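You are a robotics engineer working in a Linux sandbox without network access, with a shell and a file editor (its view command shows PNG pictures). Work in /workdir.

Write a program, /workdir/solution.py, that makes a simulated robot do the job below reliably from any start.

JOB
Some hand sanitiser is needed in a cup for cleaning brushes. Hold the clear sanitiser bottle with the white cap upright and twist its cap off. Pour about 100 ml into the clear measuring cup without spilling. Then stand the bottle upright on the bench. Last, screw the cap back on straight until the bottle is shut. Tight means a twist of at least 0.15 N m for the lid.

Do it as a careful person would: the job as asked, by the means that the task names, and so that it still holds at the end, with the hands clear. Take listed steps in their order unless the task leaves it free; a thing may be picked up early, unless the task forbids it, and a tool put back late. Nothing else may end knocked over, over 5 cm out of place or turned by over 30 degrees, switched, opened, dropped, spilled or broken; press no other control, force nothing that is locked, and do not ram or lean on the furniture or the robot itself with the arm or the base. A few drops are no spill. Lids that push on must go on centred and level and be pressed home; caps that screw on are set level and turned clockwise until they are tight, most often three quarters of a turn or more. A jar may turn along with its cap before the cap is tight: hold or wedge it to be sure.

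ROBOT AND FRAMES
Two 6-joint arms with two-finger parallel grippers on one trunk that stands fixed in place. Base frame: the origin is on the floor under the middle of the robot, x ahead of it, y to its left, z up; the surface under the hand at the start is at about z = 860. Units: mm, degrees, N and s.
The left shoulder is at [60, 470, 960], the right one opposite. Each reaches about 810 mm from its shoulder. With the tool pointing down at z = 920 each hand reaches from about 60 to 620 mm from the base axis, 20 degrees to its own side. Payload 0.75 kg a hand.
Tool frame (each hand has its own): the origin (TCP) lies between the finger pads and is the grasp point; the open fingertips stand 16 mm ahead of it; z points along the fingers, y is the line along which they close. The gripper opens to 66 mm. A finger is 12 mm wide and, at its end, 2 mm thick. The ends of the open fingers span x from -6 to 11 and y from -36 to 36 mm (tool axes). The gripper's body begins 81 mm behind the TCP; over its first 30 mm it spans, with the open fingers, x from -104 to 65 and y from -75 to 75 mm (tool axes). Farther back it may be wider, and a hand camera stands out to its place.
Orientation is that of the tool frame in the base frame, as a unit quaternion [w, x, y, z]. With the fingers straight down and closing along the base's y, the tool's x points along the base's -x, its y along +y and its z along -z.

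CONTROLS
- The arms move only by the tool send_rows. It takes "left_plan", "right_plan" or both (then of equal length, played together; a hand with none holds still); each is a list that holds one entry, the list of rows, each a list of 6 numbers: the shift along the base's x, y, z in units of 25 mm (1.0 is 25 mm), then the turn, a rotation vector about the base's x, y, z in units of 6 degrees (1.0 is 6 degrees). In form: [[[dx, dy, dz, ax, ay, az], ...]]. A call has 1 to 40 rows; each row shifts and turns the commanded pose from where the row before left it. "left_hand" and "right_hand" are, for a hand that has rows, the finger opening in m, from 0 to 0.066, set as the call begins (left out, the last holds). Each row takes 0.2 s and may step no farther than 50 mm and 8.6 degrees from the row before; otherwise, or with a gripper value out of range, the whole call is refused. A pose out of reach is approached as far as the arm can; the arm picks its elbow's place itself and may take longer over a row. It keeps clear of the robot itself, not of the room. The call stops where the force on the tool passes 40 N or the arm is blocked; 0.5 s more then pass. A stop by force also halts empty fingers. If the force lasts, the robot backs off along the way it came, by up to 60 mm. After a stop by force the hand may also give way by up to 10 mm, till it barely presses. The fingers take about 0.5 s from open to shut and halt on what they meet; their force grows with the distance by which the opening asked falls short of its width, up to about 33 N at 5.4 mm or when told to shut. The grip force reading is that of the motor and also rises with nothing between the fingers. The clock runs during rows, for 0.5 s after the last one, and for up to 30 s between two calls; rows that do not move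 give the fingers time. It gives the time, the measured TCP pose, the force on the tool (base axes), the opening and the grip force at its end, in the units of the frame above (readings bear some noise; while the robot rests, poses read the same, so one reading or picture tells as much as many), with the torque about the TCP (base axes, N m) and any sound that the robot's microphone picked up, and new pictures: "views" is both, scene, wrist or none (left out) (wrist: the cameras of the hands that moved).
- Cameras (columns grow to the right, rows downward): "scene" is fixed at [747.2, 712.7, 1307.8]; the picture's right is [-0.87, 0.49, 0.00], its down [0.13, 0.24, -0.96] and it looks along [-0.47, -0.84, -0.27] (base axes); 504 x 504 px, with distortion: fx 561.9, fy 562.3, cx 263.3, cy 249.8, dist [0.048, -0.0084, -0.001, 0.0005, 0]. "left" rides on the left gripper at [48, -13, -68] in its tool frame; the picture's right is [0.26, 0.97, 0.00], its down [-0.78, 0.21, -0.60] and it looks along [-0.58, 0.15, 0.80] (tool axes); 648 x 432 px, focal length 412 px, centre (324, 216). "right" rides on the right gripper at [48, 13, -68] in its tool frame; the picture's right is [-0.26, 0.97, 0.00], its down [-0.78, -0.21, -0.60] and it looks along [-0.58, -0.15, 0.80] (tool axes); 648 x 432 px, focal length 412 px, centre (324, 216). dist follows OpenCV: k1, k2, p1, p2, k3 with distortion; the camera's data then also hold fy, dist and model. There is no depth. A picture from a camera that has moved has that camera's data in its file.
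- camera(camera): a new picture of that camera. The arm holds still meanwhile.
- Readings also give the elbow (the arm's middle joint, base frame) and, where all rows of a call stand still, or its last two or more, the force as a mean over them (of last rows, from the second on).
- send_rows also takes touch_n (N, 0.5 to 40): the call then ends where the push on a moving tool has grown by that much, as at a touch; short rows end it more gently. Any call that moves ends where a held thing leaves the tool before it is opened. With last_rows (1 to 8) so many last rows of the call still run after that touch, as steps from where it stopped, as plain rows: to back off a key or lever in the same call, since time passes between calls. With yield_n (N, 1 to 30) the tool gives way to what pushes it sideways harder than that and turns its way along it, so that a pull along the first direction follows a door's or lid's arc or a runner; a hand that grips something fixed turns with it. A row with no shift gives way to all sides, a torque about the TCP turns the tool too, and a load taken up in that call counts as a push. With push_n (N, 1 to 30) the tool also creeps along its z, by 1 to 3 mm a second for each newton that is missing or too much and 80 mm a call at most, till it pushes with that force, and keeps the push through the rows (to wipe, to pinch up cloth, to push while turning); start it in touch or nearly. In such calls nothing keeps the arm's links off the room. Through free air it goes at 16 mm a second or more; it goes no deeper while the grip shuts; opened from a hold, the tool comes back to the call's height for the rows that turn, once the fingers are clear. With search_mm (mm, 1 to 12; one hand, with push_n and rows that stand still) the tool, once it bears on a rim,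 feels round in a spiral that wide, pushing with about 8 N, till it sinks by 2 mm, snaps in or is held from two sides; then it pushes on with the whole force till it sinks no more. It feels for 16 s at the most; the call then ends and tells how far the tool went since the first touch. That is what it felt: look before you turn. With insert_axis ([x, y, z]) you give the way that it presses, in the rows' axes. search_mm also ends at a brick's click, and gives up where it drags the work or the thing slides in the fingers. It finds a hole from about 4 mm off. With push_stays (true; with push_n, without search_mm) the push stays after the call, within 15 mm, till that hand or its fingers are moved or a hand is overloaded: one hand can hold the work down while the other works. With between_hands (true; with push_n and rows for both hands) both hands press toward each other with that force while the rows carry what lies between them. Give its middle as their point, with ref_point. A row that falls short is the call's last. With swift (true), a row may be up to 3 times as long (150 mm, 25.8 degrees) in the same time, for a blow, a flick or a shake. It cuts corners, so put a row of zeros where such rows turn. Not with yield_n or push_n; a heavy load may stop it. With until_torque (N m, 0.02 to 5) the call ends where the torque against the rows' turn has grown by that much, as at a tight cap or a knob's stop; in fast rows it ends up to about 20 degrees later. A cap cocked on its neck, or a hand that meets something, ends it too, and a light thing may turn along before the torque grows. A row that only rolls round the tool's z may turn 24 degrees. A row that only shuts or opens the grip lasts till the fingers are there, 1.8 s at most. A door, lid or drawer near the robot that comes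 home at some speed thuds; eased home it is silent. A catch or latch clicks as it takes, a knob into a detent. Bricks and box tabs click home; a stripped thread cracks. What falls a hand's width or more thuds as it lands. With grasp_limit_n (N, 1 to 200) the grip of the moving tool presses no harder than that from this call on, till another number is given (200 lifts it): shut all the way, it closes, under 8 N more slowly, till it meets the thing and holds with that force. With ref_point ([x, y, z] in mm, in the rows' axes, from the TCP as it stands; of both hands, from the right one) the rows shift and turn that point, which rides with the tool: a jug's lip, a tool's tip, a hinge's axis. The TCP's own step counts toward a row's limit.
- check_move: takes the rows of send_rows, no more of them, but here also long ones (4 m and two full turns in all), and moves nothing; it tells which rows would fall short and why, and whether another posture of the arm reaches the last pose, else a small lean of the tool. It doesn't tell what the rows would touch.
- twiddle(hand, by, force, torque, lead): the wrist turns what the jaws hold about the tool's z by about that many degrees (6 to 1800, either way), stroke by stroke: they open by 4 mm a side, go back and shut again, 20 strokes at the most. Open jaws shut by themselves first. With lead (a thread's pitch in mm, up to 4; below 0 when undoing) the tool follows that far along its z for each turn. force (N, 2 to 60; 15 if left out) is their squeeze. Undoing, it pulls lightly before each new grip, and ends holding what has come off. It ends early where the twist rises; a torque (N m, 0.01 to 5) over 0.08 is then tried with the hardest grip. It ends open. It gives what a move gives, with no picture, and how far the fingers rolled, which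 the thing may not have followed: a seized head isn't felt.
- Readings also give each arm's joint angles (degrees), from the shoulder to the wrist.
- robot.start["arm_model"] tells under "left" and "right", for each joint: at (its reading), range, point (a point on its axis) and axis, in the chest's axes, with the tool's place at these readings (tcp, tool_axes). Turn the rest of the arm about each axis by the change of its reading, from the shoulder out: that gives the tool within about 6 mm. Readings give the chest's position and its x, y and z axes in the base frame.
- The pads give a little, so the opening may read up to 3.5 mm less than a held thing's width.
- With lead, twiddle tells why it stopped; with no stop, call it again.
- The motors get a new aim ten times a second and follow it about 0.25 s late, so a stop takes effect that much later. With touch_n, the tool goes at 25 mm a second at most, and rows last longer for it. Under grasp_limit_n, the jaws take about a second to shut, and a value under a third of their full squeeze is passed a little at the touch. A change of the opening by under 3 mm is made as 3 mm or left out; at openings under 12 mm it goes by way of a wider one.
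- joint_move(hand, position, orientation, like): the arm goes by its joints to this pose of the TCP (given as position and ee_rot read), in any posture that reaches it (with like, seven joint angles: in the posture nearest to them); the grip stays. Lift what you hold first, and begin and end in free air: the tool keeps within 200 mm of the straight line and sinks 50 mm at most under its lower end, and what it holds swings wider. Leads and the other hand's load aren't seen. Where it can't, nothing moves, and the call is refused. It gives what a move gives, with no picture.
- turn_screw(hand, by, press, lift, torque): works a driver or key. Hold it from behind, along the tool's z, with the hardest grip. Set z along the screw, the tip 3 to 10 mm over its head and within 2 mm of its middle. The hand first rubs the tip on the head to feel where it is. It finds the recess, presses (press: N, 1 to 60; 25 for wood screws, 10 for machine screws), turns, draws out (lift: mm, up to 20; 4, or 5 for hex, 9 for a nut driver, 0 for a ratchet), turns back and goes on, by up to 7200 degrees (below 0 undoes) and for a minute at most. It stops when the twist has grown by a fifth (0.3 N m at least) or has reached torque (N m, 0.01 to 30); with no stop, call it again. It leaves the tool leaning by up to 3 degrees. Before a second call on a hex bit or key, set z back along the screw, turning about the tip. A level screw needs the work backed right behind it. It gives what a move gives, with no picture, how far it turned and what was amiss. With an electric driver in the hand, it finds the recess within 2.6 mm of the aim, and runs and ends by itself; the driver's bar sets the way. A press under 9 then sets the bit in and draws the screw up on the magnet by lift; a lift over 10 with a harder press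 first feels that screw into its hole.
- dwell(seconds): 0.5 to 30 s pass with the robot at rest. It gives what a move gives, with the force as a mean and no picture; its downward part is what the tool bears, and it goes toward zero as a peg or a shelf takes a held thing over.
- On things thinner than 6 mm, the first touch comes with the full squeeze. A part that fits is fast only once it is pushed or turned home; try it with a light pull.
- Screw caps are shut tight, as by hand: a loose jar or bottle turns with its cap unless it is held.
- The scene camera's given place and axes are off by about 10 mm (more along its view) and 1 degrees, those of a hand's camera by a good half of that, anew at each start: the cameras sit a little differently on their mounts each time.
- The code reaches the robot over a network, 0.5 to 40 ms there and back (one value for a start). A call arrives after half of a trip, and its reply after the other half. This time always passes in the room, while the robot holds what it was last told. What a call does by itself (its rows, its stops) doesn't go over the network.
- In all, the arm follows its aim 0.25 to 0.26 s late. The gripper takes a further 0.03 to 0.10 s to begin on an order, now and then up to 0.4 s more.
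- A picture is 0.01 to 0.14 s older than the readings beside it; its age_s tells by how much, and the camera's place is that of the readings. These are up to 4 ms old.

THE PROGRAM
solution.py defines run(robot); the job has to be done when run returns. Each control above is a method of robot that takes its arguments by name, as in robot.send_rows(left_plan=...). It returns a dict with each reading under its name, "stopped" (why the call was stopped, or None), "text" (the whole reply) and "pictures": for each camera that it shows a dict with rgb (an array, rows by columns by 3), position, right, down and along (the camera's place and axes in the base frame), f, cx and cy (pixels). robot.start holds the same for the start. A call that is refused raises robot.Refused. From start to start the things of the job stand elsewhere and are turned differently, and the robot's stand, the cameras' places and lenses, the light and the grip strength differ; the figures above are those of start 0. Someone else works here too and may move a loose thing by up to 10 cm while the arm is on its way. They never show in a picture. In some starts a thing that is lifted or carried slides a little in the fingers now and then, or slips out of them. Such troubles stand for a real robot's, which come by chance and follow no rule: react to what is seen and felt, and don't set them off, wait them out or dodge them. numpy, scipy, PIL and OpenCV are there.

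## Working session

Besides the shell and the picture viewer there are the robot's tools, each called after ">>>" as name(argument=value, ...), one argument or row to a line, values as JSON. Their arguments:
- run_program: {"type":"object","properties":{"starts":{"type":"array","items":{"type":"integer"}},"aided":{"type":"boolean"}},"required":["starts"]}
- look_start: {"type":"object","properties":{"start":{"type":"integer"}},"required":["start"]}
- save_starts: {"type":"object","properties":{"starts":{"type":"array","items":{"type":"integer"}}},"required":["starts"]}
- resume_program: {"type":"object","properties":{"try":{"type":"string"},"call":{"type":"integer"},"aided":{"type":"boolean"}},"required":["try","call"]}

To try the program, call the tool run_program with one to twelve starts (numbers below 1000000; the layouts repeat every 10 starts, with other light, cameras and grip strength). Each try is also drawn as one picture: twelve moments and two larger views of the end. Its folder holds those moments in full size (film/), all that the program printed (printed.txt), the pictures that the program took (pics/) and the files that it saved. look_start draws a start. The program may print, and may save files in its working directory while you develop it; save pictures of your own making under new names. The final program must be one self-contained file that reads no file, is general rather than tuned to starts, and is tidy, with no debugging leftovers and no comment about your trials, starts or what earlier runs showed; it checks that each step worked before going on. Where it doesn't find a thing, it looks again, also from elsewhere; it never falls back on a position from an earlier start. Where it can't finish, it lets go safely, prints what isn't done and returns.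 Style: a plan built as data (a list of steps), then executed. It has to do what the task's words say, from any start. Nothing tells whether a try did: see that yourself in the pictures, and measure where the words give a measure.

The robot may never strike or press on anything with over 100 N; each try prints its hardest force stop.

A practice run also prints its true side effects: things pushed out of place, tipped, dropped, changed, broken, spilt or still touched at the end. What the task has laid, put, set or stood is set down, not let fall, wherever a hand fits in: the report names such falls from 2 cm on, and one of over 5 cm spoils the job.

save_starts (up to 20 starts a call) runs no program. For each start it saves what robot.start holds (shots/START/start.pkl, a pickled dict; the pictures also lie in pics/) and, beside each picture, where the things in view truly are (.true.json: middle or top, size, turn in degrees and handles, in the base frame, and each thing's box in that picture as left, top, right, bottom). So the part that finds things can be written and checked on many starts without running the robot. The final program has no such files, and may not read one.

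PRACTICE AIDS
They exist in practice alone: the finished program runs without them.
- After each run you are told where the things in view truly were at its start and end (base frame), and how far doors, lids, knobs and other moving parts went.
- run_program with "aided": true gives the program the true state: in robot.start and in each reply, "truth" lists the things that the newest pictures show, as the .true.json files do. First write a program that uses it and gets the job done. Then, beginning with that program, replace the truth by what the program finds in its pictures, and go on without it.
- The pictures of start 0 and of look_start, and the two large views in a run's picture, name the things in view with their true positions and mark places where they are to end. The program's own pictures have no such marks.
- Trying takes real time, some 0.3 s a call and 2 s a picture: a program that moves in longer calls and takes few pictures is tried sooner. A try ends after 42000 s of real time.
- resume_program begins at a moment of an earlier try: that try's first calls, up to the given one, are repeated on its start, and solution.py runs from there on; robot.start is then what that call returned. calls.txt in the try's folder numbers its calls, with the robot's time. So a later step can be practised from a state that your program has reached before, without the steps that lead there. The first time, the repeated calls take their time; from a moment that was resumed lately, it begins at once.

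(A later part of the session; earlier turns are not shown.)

View /workdir/view/a.png

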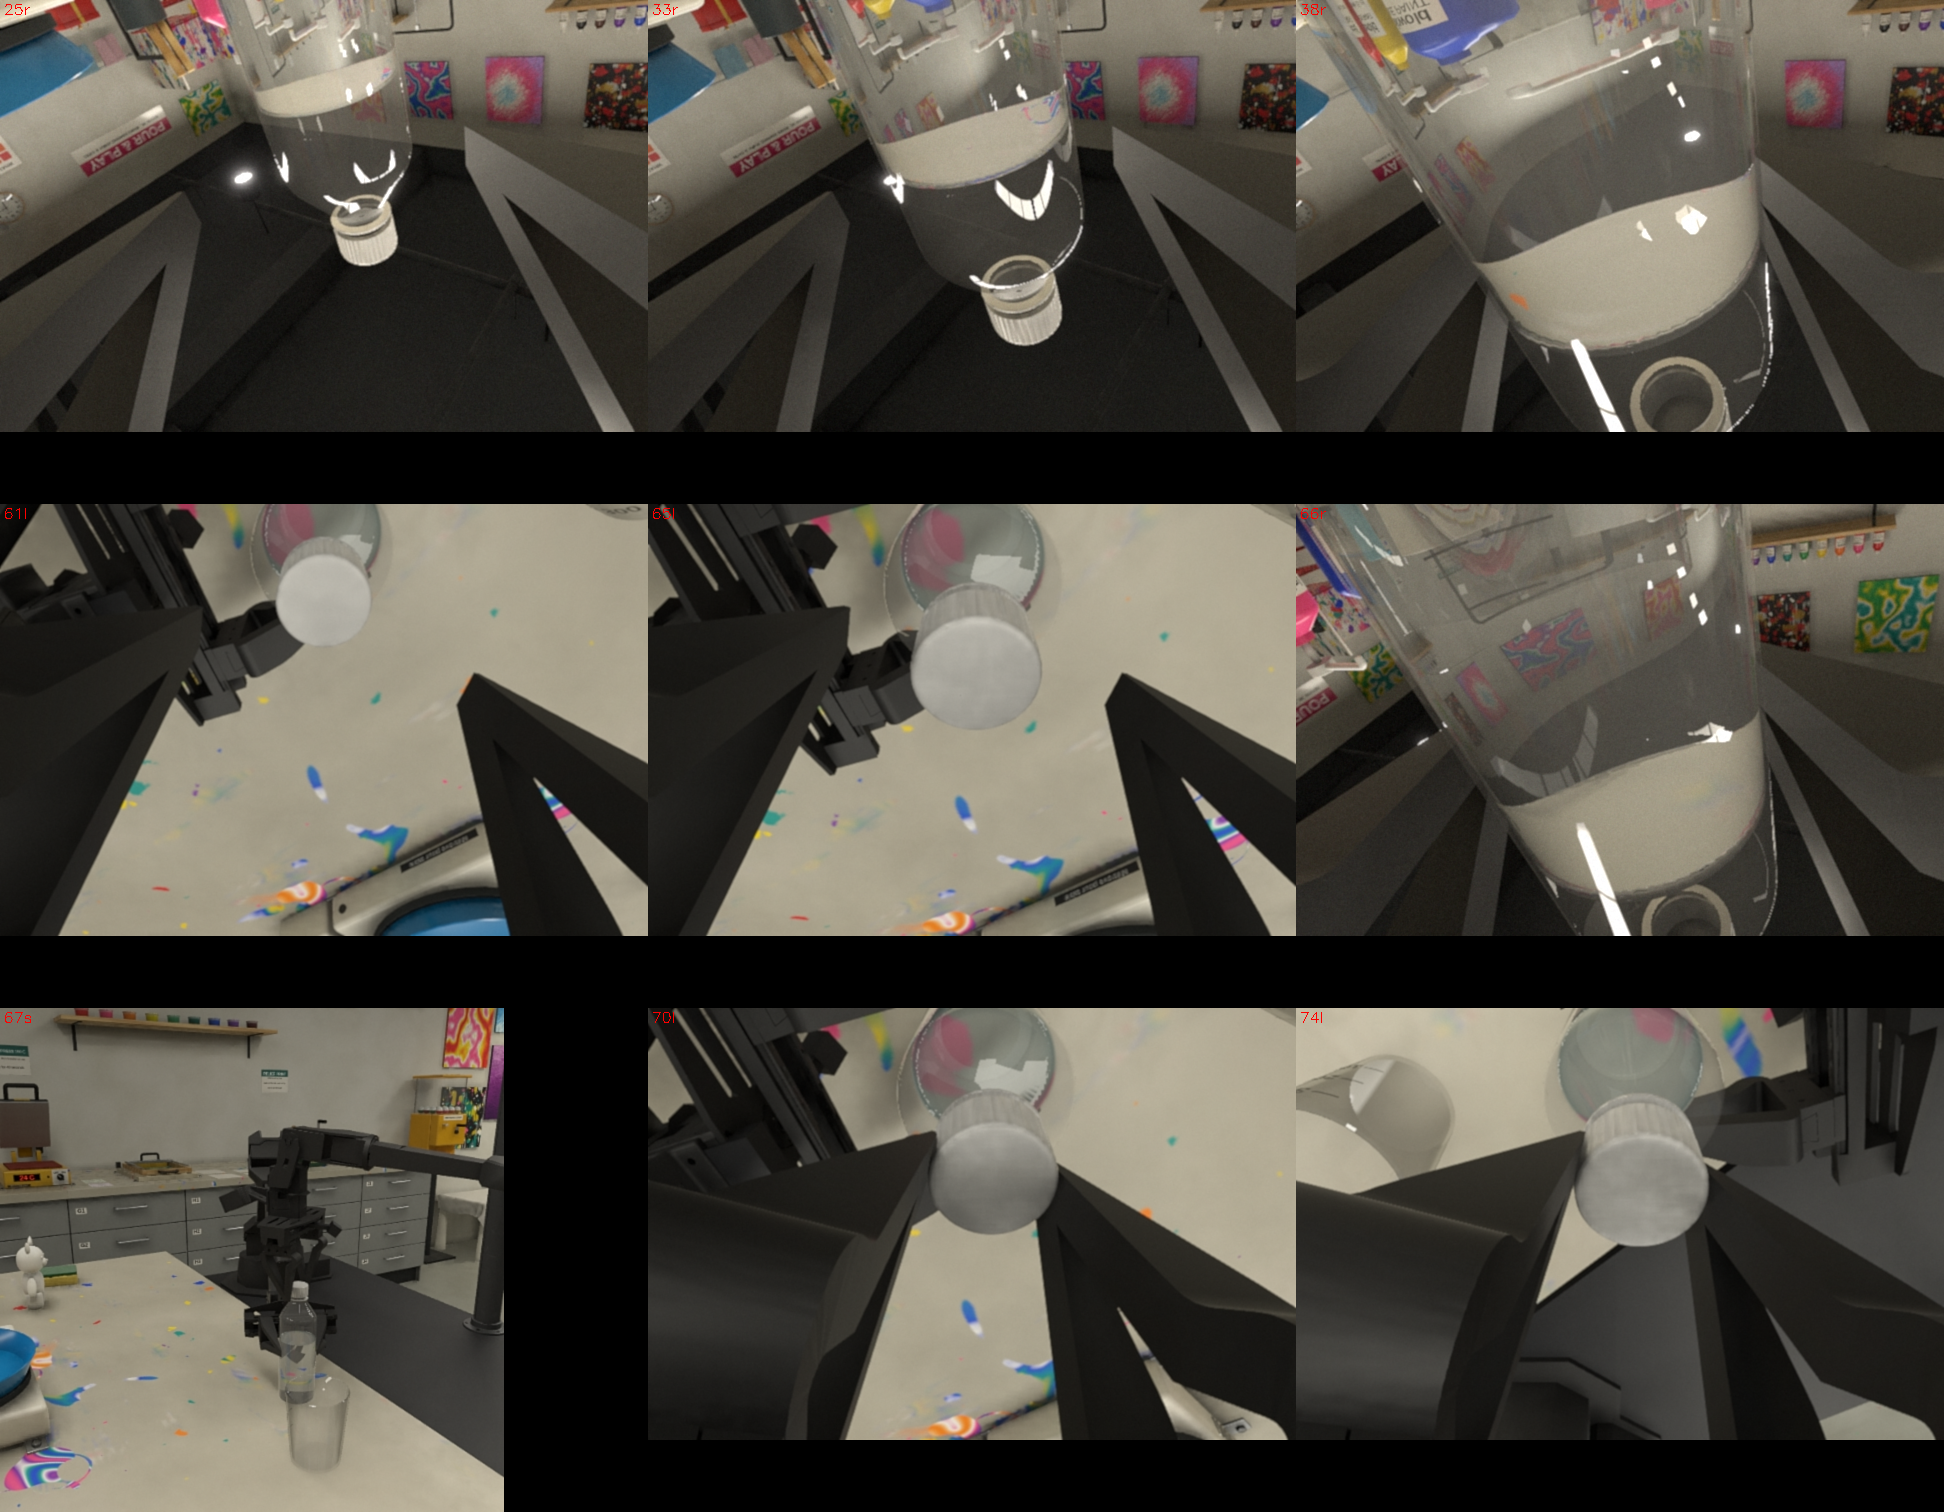

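```bash
cd /workdir && cat build.py harness.py && cat src/*.py
```

```text
import glob
src='\n\n'.join(open(f).read() for f in sorted(glob.glob('/workdir/src/*.py')))
open('/workdir/main.py','w').write(src)
"""Dev harness: records calls to log.pkl (streamed), stdout to out.txt; can replay a log up to a call and go on live."""
import os
os.environ['OMP_NUM_THREADS']=os.environ['OPENBLAS_NUM_THREADS']='1'
import sys,pickle,shutil,traceback,time,cv2,numpy as np
cv2.setNumThreads(1)
np.set_printoptions(precision=1,suppress=True,linewidth=200)
def pack(r):
    r=dict(r); r['pictures']={c:{**p,'rgb':cv2.imencode('.png',np.ascontiguousarray(p['rgb']),[cv2.IMWRITE_PNG_COMPRESSION,1])[1]} for c,p in r.get('pictures',{}).items()}; return r
def unpack(r):
    r=dict(r); r['pictures']={c:{**p,'rgb':cv2.imdecode(p['rgb'],1)} for c,p in r.get('pictures',{}).items()}; return r
def read(run):
    out=[]
    with open(run if run.endswith('.pkl') else f'/workdir/runs/{run}/log.pkl','rb') as f:
        while True:
            try: out.append(pickle.load(f))
            except (EOFError,pickle.UnpicklingError): return out
class EndOfLog(BaseException): pass
class Refused(Exception): pass
class Tap:
    def __init__(s,robot,old=None,upto=None,save=True):
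        s._r=robot; s._old=old; s._upto=(len(old)-1 if upto is None else upto) if old else 0; s.n=0
        s.Refused=robot.Refused if robot else Refused
        s.start=unpack(old[0][2]) if old else robot.start
        s._f=open('log.pkl','wb') if save else None; s._w('start',{},pack(s.start)); s.truth={}; s._t(s.start)
    def _w(s,*x):
        if s._f: pickle.dump(x,s._f); s._f.flush()
    def _t(s,r):
        for t in r.get('truth') or []:
            if t['name'] in('sanitiser bottle','lid','mixing cup'):
                k=t['name']; old=s.truth.get(k)
                if k=='lid' and t['size'][0]>40: continue
                if k=='mixing cup' and t['yaw']==90 and (old is None or np.hypot(*np.subtract(old['centre'],t['centre'])[:2])>30): continue
                s.truth[k]=t
    def __getattr__(s,name):
        if name.startswith('_'): raise AttributeError(name)
        def call(**kw):
            s.n+=1
            if s.n<=s._upto:
                n,k,p=s._old[s.n]
                if n!=name: raise EndOfLog(f'replay out of step at {s.n}: {n} vs {name}')
                s._w(n,k,p)
                if 'refused' in p: raise s.Refused(p['refused'])
                r=unpack(p)
            else:
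                if s._r is None: raise EndOfLog('end')
                try: r=getattr(s._r,name)(**kw)
                except s.Refused as e: s._w(name,kw,{'refused':str(e)}); print('REFUSED',name,e); raise
                s._w(name,kw,pack(r))
            s._t(r)
            extra=[l for l in r['text'].split('\n') if not l.startswith(('left_','right_','chest','t: ','taken','truth')) and 'joints allow' not in l and l.strip()]
            if extra: print(f'   [{s.n} {name} t={r.get("t")}]',' | '.join(extra)[:400])
            return r
        return call
def run(robot,fn,old=None,upto=None):
    shutil.copy('/workdir/main.py','main_copy.py')
    out=sys.stdout; sys.stdout=open('out.txt','w',buffering=1); t=time.time()
    tap=Tap(robot,read(old) if old else None,upto)
    try: fn(tap)
    except BaseException: traceback.print_exc(file=sys.stdout); print('EXC',traceback.format_exc()[-150:],file=out)
    print('real %.0f s cpu %.0f s calls %d'%(time.time()-t,time.process_time(),tap.n)); sys.stdout.close(); sys.stdout=out
"""Uncap a sanitiser bottle, pour 100 ml into the clear measuring cup, stand it down and cap it.

Lengths are in mm and angles in degrees, in the robot's base frame.
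"""
import math

import cv2
import numpy as np
from scipy import ndimage, optimize, sparse
from scipy.spatial.transform import Rotation
# ---------------------------------------------------------------- geometry

UP = np.array([0.0, 0.0, 1.0])


def turn(vector):
    """Rotation matrix of a rotation vector given in degrees."""
    return cv2.Rodrigues(np.radians(np.asarray(vector, float)))[0]


def turn_of(matrix):
    """Rotation vector, in degrees, of a rotation matrix."""
    return np.degrees(Rotation.from_matrix(matrix).as_rotvec())


def about_y(angle):
    c, s = math.cos(math.radians(angle)), math.sin(math.radians(angle))
    return np.array([[c, 0, s], [0, 1, 0], [-s, 0, c]])


def about_z(angle):
    c, s = math.cos(math.radians(angle)), math.sin(math.radians(angle))
    return np.array([[c, -s, 0], [s, c, 0], [0, 0, 1]])


def unit(v):
    return v / np.linalg.norm(v, axis=-1, keepdims=True)


def heading_of(v):
    return math.degrees(math.atan2(v[1], v[0]))


def toward(heading):
    return about_z(heading)[:, 0]


def angle_between(a, b):
    return math.degrees(math.acos(np.clip(unit(a) @ unit(b), -1, 1)))


def align(a, b):
    """The least rotation that takes direction a to direction b."""
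    axis = np.cross(a, b)
    return turn(axis / (np.linalg.norm(axis) + 1e-12) * angle_between(a, b))


def cross_matrices(v):
    m = np.zeros(v.shape[:-1] + (3, 3))
    m[..., 0, 1], m[..., 0, 2], m[..., 1, 2] = -v[..., 2], v[..., 1], -v[..., 0]
    return m - np.swapaxes(m, -1, -2)


class Pose:
    """A place p and axes R."""

    def __init__(self, p, R=None):
        self.p = np.array(p, float)
        self.R = np.eye(3) if R is None else R

    def __mul__(self, other):
        return Pose(self.p + self.R @ other.p, self.R @ other.R)

    def inverse(self):
        return Pose(-self.R.T @ self.p, self.R.T)

    def to_world(self, points):
        return np.asarray(points) @ self.R.T + self.p

    def to_local(self, points):
        return (np.asarray(points) - self.p) @ self.R

    def shifted(self, by):
        return Pose(self.p + by, self.R)

    def turned(self, rotation, about):
        return Pose(about + rotation @ (self.p - about), rotation @ self.R)

    def step_to(self, other):
        """Shift (mm) and turn (degrees) that lead to the other pose."""
        return np.r_[other.p - self.p, turn_of(other.R @ self.R.T)]

    def stepped(self, step):
        return Pose(self.p + step[:3], turn(step[3:]) @ self.R)


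def tool_axes(heading, pitch, roll=0.0):
    """Axes of a tool that points along a heading, pitched down from level and rolled."""
    return about_z(heading) @ about_y(90 + pitch) @ about_z(roll)


# ---------------------------------------------------------------- kinematics

SIDE = {"left": -1, "right": 1}
OTHER = {"left": "right", "right": "left"}
SHOULDER = {"left": np.array([60.0, 470.0, 960.0]), "right": np.array([60.0, -470.0, 960.0])}
UPPER_ARM = np.array([59.55, 0.0, 300.0])
FOREARM = 300.0
WRIST_TO_TCP = 200.0
JOINT_LOW = np.array([-175, -104, 2, -175, -105, -175])
JOINT_HIGH = np.array([175, 70, 178, 175, 126, 175])


def chain(hand, q):
    """A point on each joint's axis, the axes, and the tool's pose at joint angles q."""
    shoulder = SHOULDER[hand]
    upper = about_z(q[0]) @ about_y(q[1])
    elbow = shoulder + upper @ UPPER_ARM
    fore = upper @ about_y(q[2]) @ about_z(q[3])
    wrist = elbow + fore[:, 2] * FOREARM
    R = fore @ about_y(q[4]) @ about_z(q[5])
    points = np.array([shoulder, shoulder, elbow, wrist, wrist, wrist])
    axes = np.array([UP, upper[:, 1], upper[:, 1], fore[:, 2], fore[:, 1], R[:, 2]])
    return points, axes, Pose(wrist + R[:, 2] * WRIST_TO_TCP, R)


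def forward(hand, q):
    return chain(hand, q)[2]


def joints_for(hand, pose, near=None):
    """Elbow-up joint angles for a tool pose, or None where it is out of reach."""
    d = pose.p - pose.R[:, 2] * WRIST_TO_TCP - SHOULDER[hand]
    upper = np.linalg.norm(UPPER_ARM)
    crook = math.degrees(math.atan2(UPPER_ARM[0], UPPER_ARM[2]))
    cosine = (d @ d - upper ** 2 - FOREARM ** 2) / (2 * upper * FOREARM)
    if abs(cosine) > 1:
        return None
    bend = math.acos(cosine)
    lean = math.atan2(math.hypot(d[0], d[1]), d[2])
    lean -= math.atan2(FOREARM * math.sin(bend), upper + FOREARM * cosine)
    arm = [heading_of(d), math.degrees(lean) - crook, math.degrees(bend) + crook]
    M = (about_z(arm[0]) @ about_y(arm[1] + arm[2])).T @ pose.R
    wrist = np.degrees([math.atan2(M[1, 2], M[0, 2]), math.acos(np.clip(M[2, 2], -1, 1)),
                        math.atan2(M[2, 1], -M[2, 0])])
    flipped = (wrist * [1, -1, 1] + [360, 180, 360]) % 360 - 180
    forearm_roll = 0.0 if near is None else near[3]
    return np.r_[arm, min((wrist, flipped), key=lambda w: abs(w[0] - forearm_roll))]


def joint_room(q):
    """Degrees left to the nearest joint limit."""
    return -np.inf if q is None else min((q - JOINT_LOW).min(), (JOINT_HIGH - q).min())
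# ---------------------------------------------------------------- pictures and self-calibration

# What the fingers can cover in the right hand's picture; the left one is its mirror image.
FINGER_OUTLINES = {
    "open": ([(-5, 255), (185, 150), (250, 215), (210, 440), (-5, 440)],
             [(420, 85), (653, 110), (653, 440), (550, 440), (420, 185)]),
    "shut": ([(-5, 290), (215, 110), (480, 85), (653, 130), (653, 440), (-5, 440)],),
}


class View:
    """One picture. read is the camera's pose as reported, pose the calibrated one."""

    def __init__(self, camera, picture, joints=None, gap=None):
        self.camera, self.joints = camera, joints
        self.rgb = np.ascontiguousarray(picture["rgb"])
        self.height, self.width = self.rgb.shape[:2]
        self.f = picture["f"]
        self.centre = np.array([picture["cx"], picture["cy"]], float) - 0.5
        if picture.get("dist") is not None:
            K = np.array([[self.f, 0, self.centre[0]], [0, picture.get("fy", self.f), self.centre[1]], [0, 0, 1]])
            square = K.copy()
            square[1, 1] = self.f
            self.rgb = cv2.undistort(self.rgb, K, np.asarray(picture["dist"], float), None, square)
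        u, _, vt = np.linalg.svd(np.c_[picture["right"], picture["down"], picture["along"]])
        self.read = self.pose = Pose(picture["position"], u @ vt)
        self.stray = np.zeros(6)
        self.free = self._free_pixels(gap)
        self._find_features()

    def _free_pixels(self, gap):
        free = np.full((self.height, self.width), 255, np.uint8)
        if self.camera != "scene":
            for outline in FINGER_OUTLINES["open"] + (FINGER_OUTLINES["shut"] if gap < 62 else ()):
                points = np.array(outline)
                if self.camera == "left":
                    points[:, 0] = self.width - points[:, 0]
                cv2.fillPoly(free, [points.astype(np.int32)], 0)
        return free

    def _find_features(self):
        grey = (0.6 * self.rgb.min(2) + 0.4 * self.rgb.mean(2)).astype(np.uint8)
        sift = cv2.SIFT_create(nfeatures=1000, contrastThreshold=0.015, enable_precise_upscale=True)
        keys, looks = sift.detectAndCompute(grey, self.free)
        looks = np.zeros((0, 128), np.float32) if looks is None else looks
        self.looks = np.sqrt(looks / (looks.sum(1, keepdims=True) + 1e-6))
        self.spots = (np.array([k.pt for k in keys]).reshape(-1, 2) - self.centre) / self.f

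    def project(self, points):
        c = self.pose.to_local(points)
        return c[..., :2] / np.maximum(c[..., 2:], 1e-3) * self.f + self.centre

    def rays(self, pixels):
        x = (np.asarray(pixels, float) - self.centre) / self.f
        return unit(np.concatenate([x, np.ones(x.shape[:-1] + (1,))], -1) @ self.pose.R.T)


def matches(a, b):
    """Index pairs of the features that two views share."""
    if a.pose.R[:, 2] @ b.pose.R[:, 2] < 0.45 or min(len(a.spots), len(b.spots)) < 10:
        return []
    alike = a.looks @ b.looks.T
    i, j = np.arange(len(alike)), alike.argmax(1)
    best, mutual = alike[i, j], alike.argmax(0)[j] == i
    alike[i, j] = -1
    keep = mutual & (1 - best < 0.64 * (1 - alike.max(1)))
    i, j = i[keep], j[keep]
    rays_a, rays_b = a.rays(a.spots[i] * a.f + a.centre), b.rays(b.spots[j] * b.f + b.centre)
    keep = np.abs(np.cross(rays_a, rays_b) @ unit(b.pose.p - a.pose.p + 1e-6)) < 0.15
    i, j = i[keep], j[keep]
    if len(i) < 10:
        return []
    _, inliers = cv2.findEssentialMat(a.spots[i], b.spots[j], np.eye(3), cv2.RANSAC, 0.999, 1.2 / a.f)
    if inliers is None or inliers.sum() < 9 or inliers.mean() < 0.5:
        return []
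    keep = inliers.ravel() > 0
    return list(zip(i[keep], j[keep]))


class Calibration:
    """Finds, by bundle adjustment, each joint's zero error and how each camera really sits."""

    SLOTS = {"left": slice(0, 12), "right": slice(12, 24), "scene": slice(24, 30)}
    SPREAD = np.array(2 * [0.7, 0.7, 1, 2, 2, 2, 4, 4, 4, 0.35, 0.35, 0.35] + [8, 8, 12, 0.8, 0.8, 0.8])
    STRAY_SPREAD = np.array([0.5, 0.5, 0.5, 0.08, 0.08, 0.08])

    def __init__(self):
        self.errors = np.zeros(30)
        self.doubt = self.SPREAD.copy()
        self.views, self.links = [], []
        self.points = np.zeros((0, 3))

    def joint_errors(self, hand):
        return self.errors[self.SLOTS[hand]][:6]

    def true_pose(self, hand, joints, read):
        """Where something that rides on the hand is, given where it is read to be."""
        return forward(hand, joints + self.joint_errors(hand)) * forward(hand, joints).inverse() * read

    def place(self, view):
        """Set the view's pose from the errors; return its derivative by them (mm and radians)."""
        mount = self.errors[self.SLOTS[view.camera]][-6:]
        pose = view.read
        if view.camera != "scene":
            pose = self.true_pose(view.camera, view.joints, pose)
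        view.pose = (pose * Pose(mount[:3], turn(mount[3:]))).stepped(view.stray)
        slope = np.zeros((6, 6))
        slope[:3, :3], slope[3:, 3:] = pose.R, np.radians(pose.R)
        if view.camera != "scene":
            points, axes, _ = chain(view.camera, view.joints + self.joint_errors(view.camera))
            slope = np.c_[np.radians(np.c_[np.cross(axes, pose.p - points), axes].T), slope]
        return slope

    def add(self, view):
        self.place(view)
        n = len(self.views)
        for k, other in enumerate(self.views):
            self.links += [((n, i), (k, j)) for i, j in matches(view, other)]
        self.views.append(view)

    def _tracks(self):
        root = {}

        def find(x):
            while root.setdefault(x, x) != x:
                root[x] = x = root[root[x]]
            return x

        for a, b in self.links:
            root[find(a)] = find(b)
        groups = {}
        for x in list(root):
            groups.setdefault(find(x), []).append(x)
        return [g for g in groups.values() if len({k for k, _ in g}) == len(g)]

    def solve(self, rounds=18):
        """Robust Gauss-Newton on the errors, a small stray pose per view, and the points."""
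        views, tracks = self.views, self._tracks()
        if len(tracks) < 20:
            return 0
        seen_in = np.array([k for track in tracks for k, _ in track])
        which = np.repeat(np.arange(len(tracks)), [len(track) for track in tracks])
        spots = np.array([views[k].spots[i] for track in tracks for k, i in track])
        focal = np.array([v.f for v in views])[seen_in, None]
        first = np.flatnonzero(np.r_[True, np.diff(which) > 0])
        home_p = np.array([v.pose.p for v in views])[seen_in[first]]
        home_R = np.array([v.pose.R for v in views])[seen_in[first]]
        X = np.c_[spots[first], np.full(len(tracks), 1 / 800)]  # direction and inverse depth from home
        n, size = len(views), 30 + 6 * len(views)
        prior = np.r_[self.SPREAD, np.tile(self.STRAY_SPREAD, n)] ** -2.0
        rows = np.arange(2 * len(spots)).reshape(-1, 2, 1)

        def spread_out(blocks, index, count):
            width = blocks.shape[2]
            r, c = np.broadcast_arrays(rows, index[:, None, None] * width + np.arange(width))
            return sparse.csr_matrix((blocks.ravel(), (r.ravel(), c.ravel())), (rows.size, count * width))

        for k in range(rounds):
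            slopes = np.zeros((6 * n, size))
            for i, v in enumerate(views):
                slopes[6 * i:6 * i + 6, self.SLOTS[v.camera]] = self.place(v)
            slopes[:, 30:] = np.diag(np.tile([1, 1, 1] + 3 * [math.radians(1)], n))
            P = np.array([v.pose.p for v in views])[seen_in]
            R = np.array([v.pose.R for v in views])[seen_in]
            basis = np.concatenate([home_R[which][:, :, :2], (home_p[which] - P)[:, :, None]], 2)
            d = np.einsum("nij,nj->ni", basis, X[which]) + home_R[which][:, :, 2]
            c = np.einsum("nji,nj->ni", R, d)
            c[:, 2] = np.maximum(c[:, 2], 0.02)
            miss = (c[:, :2] / c[:, 2:] - spots) * focal
            distance = np.linalg.norm(miss, axis=1)
            scale = max(0.5, 40 * 0.65 ** k)
            weight = (scale ** 2 + distance ** 2) ** -0.5
            lens = np.zeros((len(c), 2, 3))
            lens[:, 0, 0] = lens[:, 1, 1] = 1
            lens[:, :, 2] = -c[:, :2] / c[:, 2:]
            by_d = lens * (focal[:, 0] * weight / c[:, 2])[:, None, None] @ R.transpose(0, 2, 1)
            by_point = by_d @ basis
            by_view = np.concatenate([-by_d * X[which, 2, None, None], by_d @ cross_matrices(d)], 2)
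            A, B = spread_out(by_view, seen_in, n), spread_out(by_point, which, len(X))
            residual = (miss * weight[:, None]).ravel()
            own = np.add.reduceat(by_point.transpose(0, 2, 1) @ by_point, first) + np.diag([1e-2, 1e-2, 1e4])
            own = np.linalg.inv(own)
            own_inverse = sparse.bsr_matrix((own, np.arange(len(X)), np.arange(len(X) + 1)))
            shared = A.T @ B
            H = slopes.T @ (A.T @ A - shared @ own_inverse @ shared.T).toarray() @ slopes + np.diag(prior)
            g = slopes.T @ (A.T @ residual - shared @ (own_inverse @ (B.T @ residual)))
            step = -np.linalg.solve(H, g + prior * np.r_[self.errors, np.ravel([v.stray for v in views])])
            if k < 2:
                step *= 0
            X -= (own_inverse @ (B.T @ residual + shared.T @ (slopes @ step))).reshape(-1, 3)
            X[:, 2] = np.clip(X[:, 2], 1e-5, 1 / 60)
            self.errors += step[:30]
            for v, change in zip(views, step[30:].reshape(-1, 6)):
                v.stray = v.stray + change
        for v in views:
            self.place(v)
        self.doubt = np.sqrt(np.diag(np.linalg.inv(H))[:30])
        good = distance < 1.2
        sure = (np.bincount(which, good) >= 3) & (np.sqrt(own[:, 2, 2]) / X[:, 2] ** 2 < 6)
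        points = home_p + np.einsum("nij,nj->ni", home_R, np.c_[X[:, :2], np.ones(len(X))]) / X[:, 2:]
        self.points = points[sure]
        return int(good.sum())
# ---------------------------------------------------------------- moving the arms

DEAD_BAND = np.array([0.2, 1.4, 0.7, 0.1, 0.3, 0.1])  # command that a joint's friction swallows on reversing
STILL = [0.0] * 6


class Trouble(Exception):
    """A step did not work out."""


def between(a, b, shift=25.0, rotation=5.0):
    """Poses on the straight way from a to b, at most so far apart; a itself is left out."""
    step = a.step_to(b)
    n = math.ceil(max(np.linalg.norm(step[:3]) / shift, np.linalg.norm(step[3:]) / rotation, 1e-6))
    return [a.stepped(step * k / n) for k in range(1, n + 1)]


def densify(poses, shift=25.0, rotation=5.0):
    return [p for a, b in zip(poses, poses[1:]) for p in between(a, b, shift, rotation)]


class Rig:
    """The robot, spoken to in true (calibrated) poses."""

    def __init__(self, robot):
        self.robot, self.now = robot, robot.start
        self.calibration = Calibration()
        self.slack = {hand: np.zeros(6) for hand in SIDE}

    def call(self, control, **arguments):
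        reply = getattr(self.robot, control)(**arguments)
        if "left_position" in reply:
            self.now = reply
        return reply

    # readings

    def joints(self, hand):
        q, s = self.now[hand + "_joint angles"], SIDE[hand]
        return np.array([s * q[0], q[1], q[3], s * q[4], q[5], s * q[6]], float)

    def read_pose(self, hand):
        w, x, y, z = self.now[hand + "_ee_rot"]
        return Pose(self.now[hand + "_position"], Rotation.from_quat([x, y, z, w]).as_matrix())

    def pose(self, hand):
        return self.calibration.true_pose(hand, self.joints(hand), self.read_pose(hand))

    def gap(self, hand):
        return self.now[hand + "_finger_gap"]

    def look(self, hand):
        """A new calibrated picture from a hand's camera."""
        picture = self.call("camera", camera=hand)["pictures"][hand]
        view = View(hand, picture, self.joints(hand), self.gap(hand))
        self.calibration.add(view)
        return view

    # moves

    def _motor_angles(self, hand, pose, near):
        q = joints_for(hand, pose, near)
        if joint_room(q) < 0:
            raise Trouble("the %s hand cannot reach where it has to go" % hand)
        return q - self.calibration.joint_errors(hand)

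    def _rows(self, hand, poses):
        """Rows along the poses, with the dead band added wherever a joint reverses."""
        q = self._motor_angles(hand, self.pose(hand), self.joints(hand))
        last, turned_at, slack_before, rows = forward(hand, q), q, self.slack[hand], []
        for pose in poses:
            q = self._motor_angles(hand, pose, q)
            moves = np.abs(q - turned_at) > 0.08
            self.slack[hand] = np.where(moves, np.sign(q - turned_at) * DEAD_BAND / 2, self.slack[hand])
            turned_at = np.where(moves, q, turned_at)
            aim = forward(hand, q + self.slack[hand] - slack_before)
            for target in between(last, aim, 48, 8.4):
                rows.append((last.step_to(target) / [25, 25, 25, 6, 6, 6]).tolist())
                last = target
        return rows

    def follow(self, paths, shift=25.0, rotation=5.0, rest=0, **options):
        """Take hands straight through lists of poses, then rest for so many rows."""
        plans = {hand: self._rows(hand, densify([self.pose(hand)] + list(poses), shift, rotation))
                 for hand, poses in paths.items()}
        n = max(len(rows) for rows in plans.values()) + rest
        for k in range(0, n, 40):
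            chunk = {hand + "_plan": [(rows + [STILL] * (n - len(rows)))[k:k + 40]] for hand, rows in plans.items()}
            reply = self.call("send_rows", **chunk, **options)
            if reply["stopped"]:
                break
        return reply

    def go(self, hand, *poses, **options):
        """A move through free air."""
        reply = self.follow({hand: poses}, **options)
        if reply["stopped"]:
            raise Trouble("the %s hand was stopped: %s" % (hand, reply["stopped"]))

    def settle(self, hand, pose, within=1.2, tilt=0.6, tries=6):
        """Creep onto a pose in free air; true if it got there."""
        for k in range(tries + 1):
            miss = self.pose(hand).step_to(pose)
            if np.linalg.norm(miss[:3]) < within and np.linalg.norm(miss[3:]) < tilt:
                return True
            if k < tries:
                self.go(hand, pose, shift=10, rest=1)
        return False

    def swing(self, hand, pose):
        """Go to a pose joint by joint, which may pass a straight wrist."""
        q, s = self._motor_angles(hand, pose, None), SIDE[hand]
        aim = forward(hand, q)
        x, y, z, w = Rotation.from_matrix(aim.R).as_quat().tolist()
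        like = np.array([s * q[0], q[1], 0, q[2], s * q[3], q[4], s * q[5]]).tolist()
        self.slack[hand] = np.sign(q - self.joints(hand)) * DEAD_BAND / 2
        reply = self.call("joint_move", hand=hand, position=aim.p.tolist(), orientation=[w, x, y, z], like=like)
        if reply["stopped"]:
            raise Trouble("the %s arm was stopped: %s" % (hand, reply["stopped"]))

    def fingers(self, hand, opening, rows=3, **options):
        return self.call("send_rows", **{hand + "_plan": [[STILL] * rows], hand + "_hand": opening / 1000}, **options)
```

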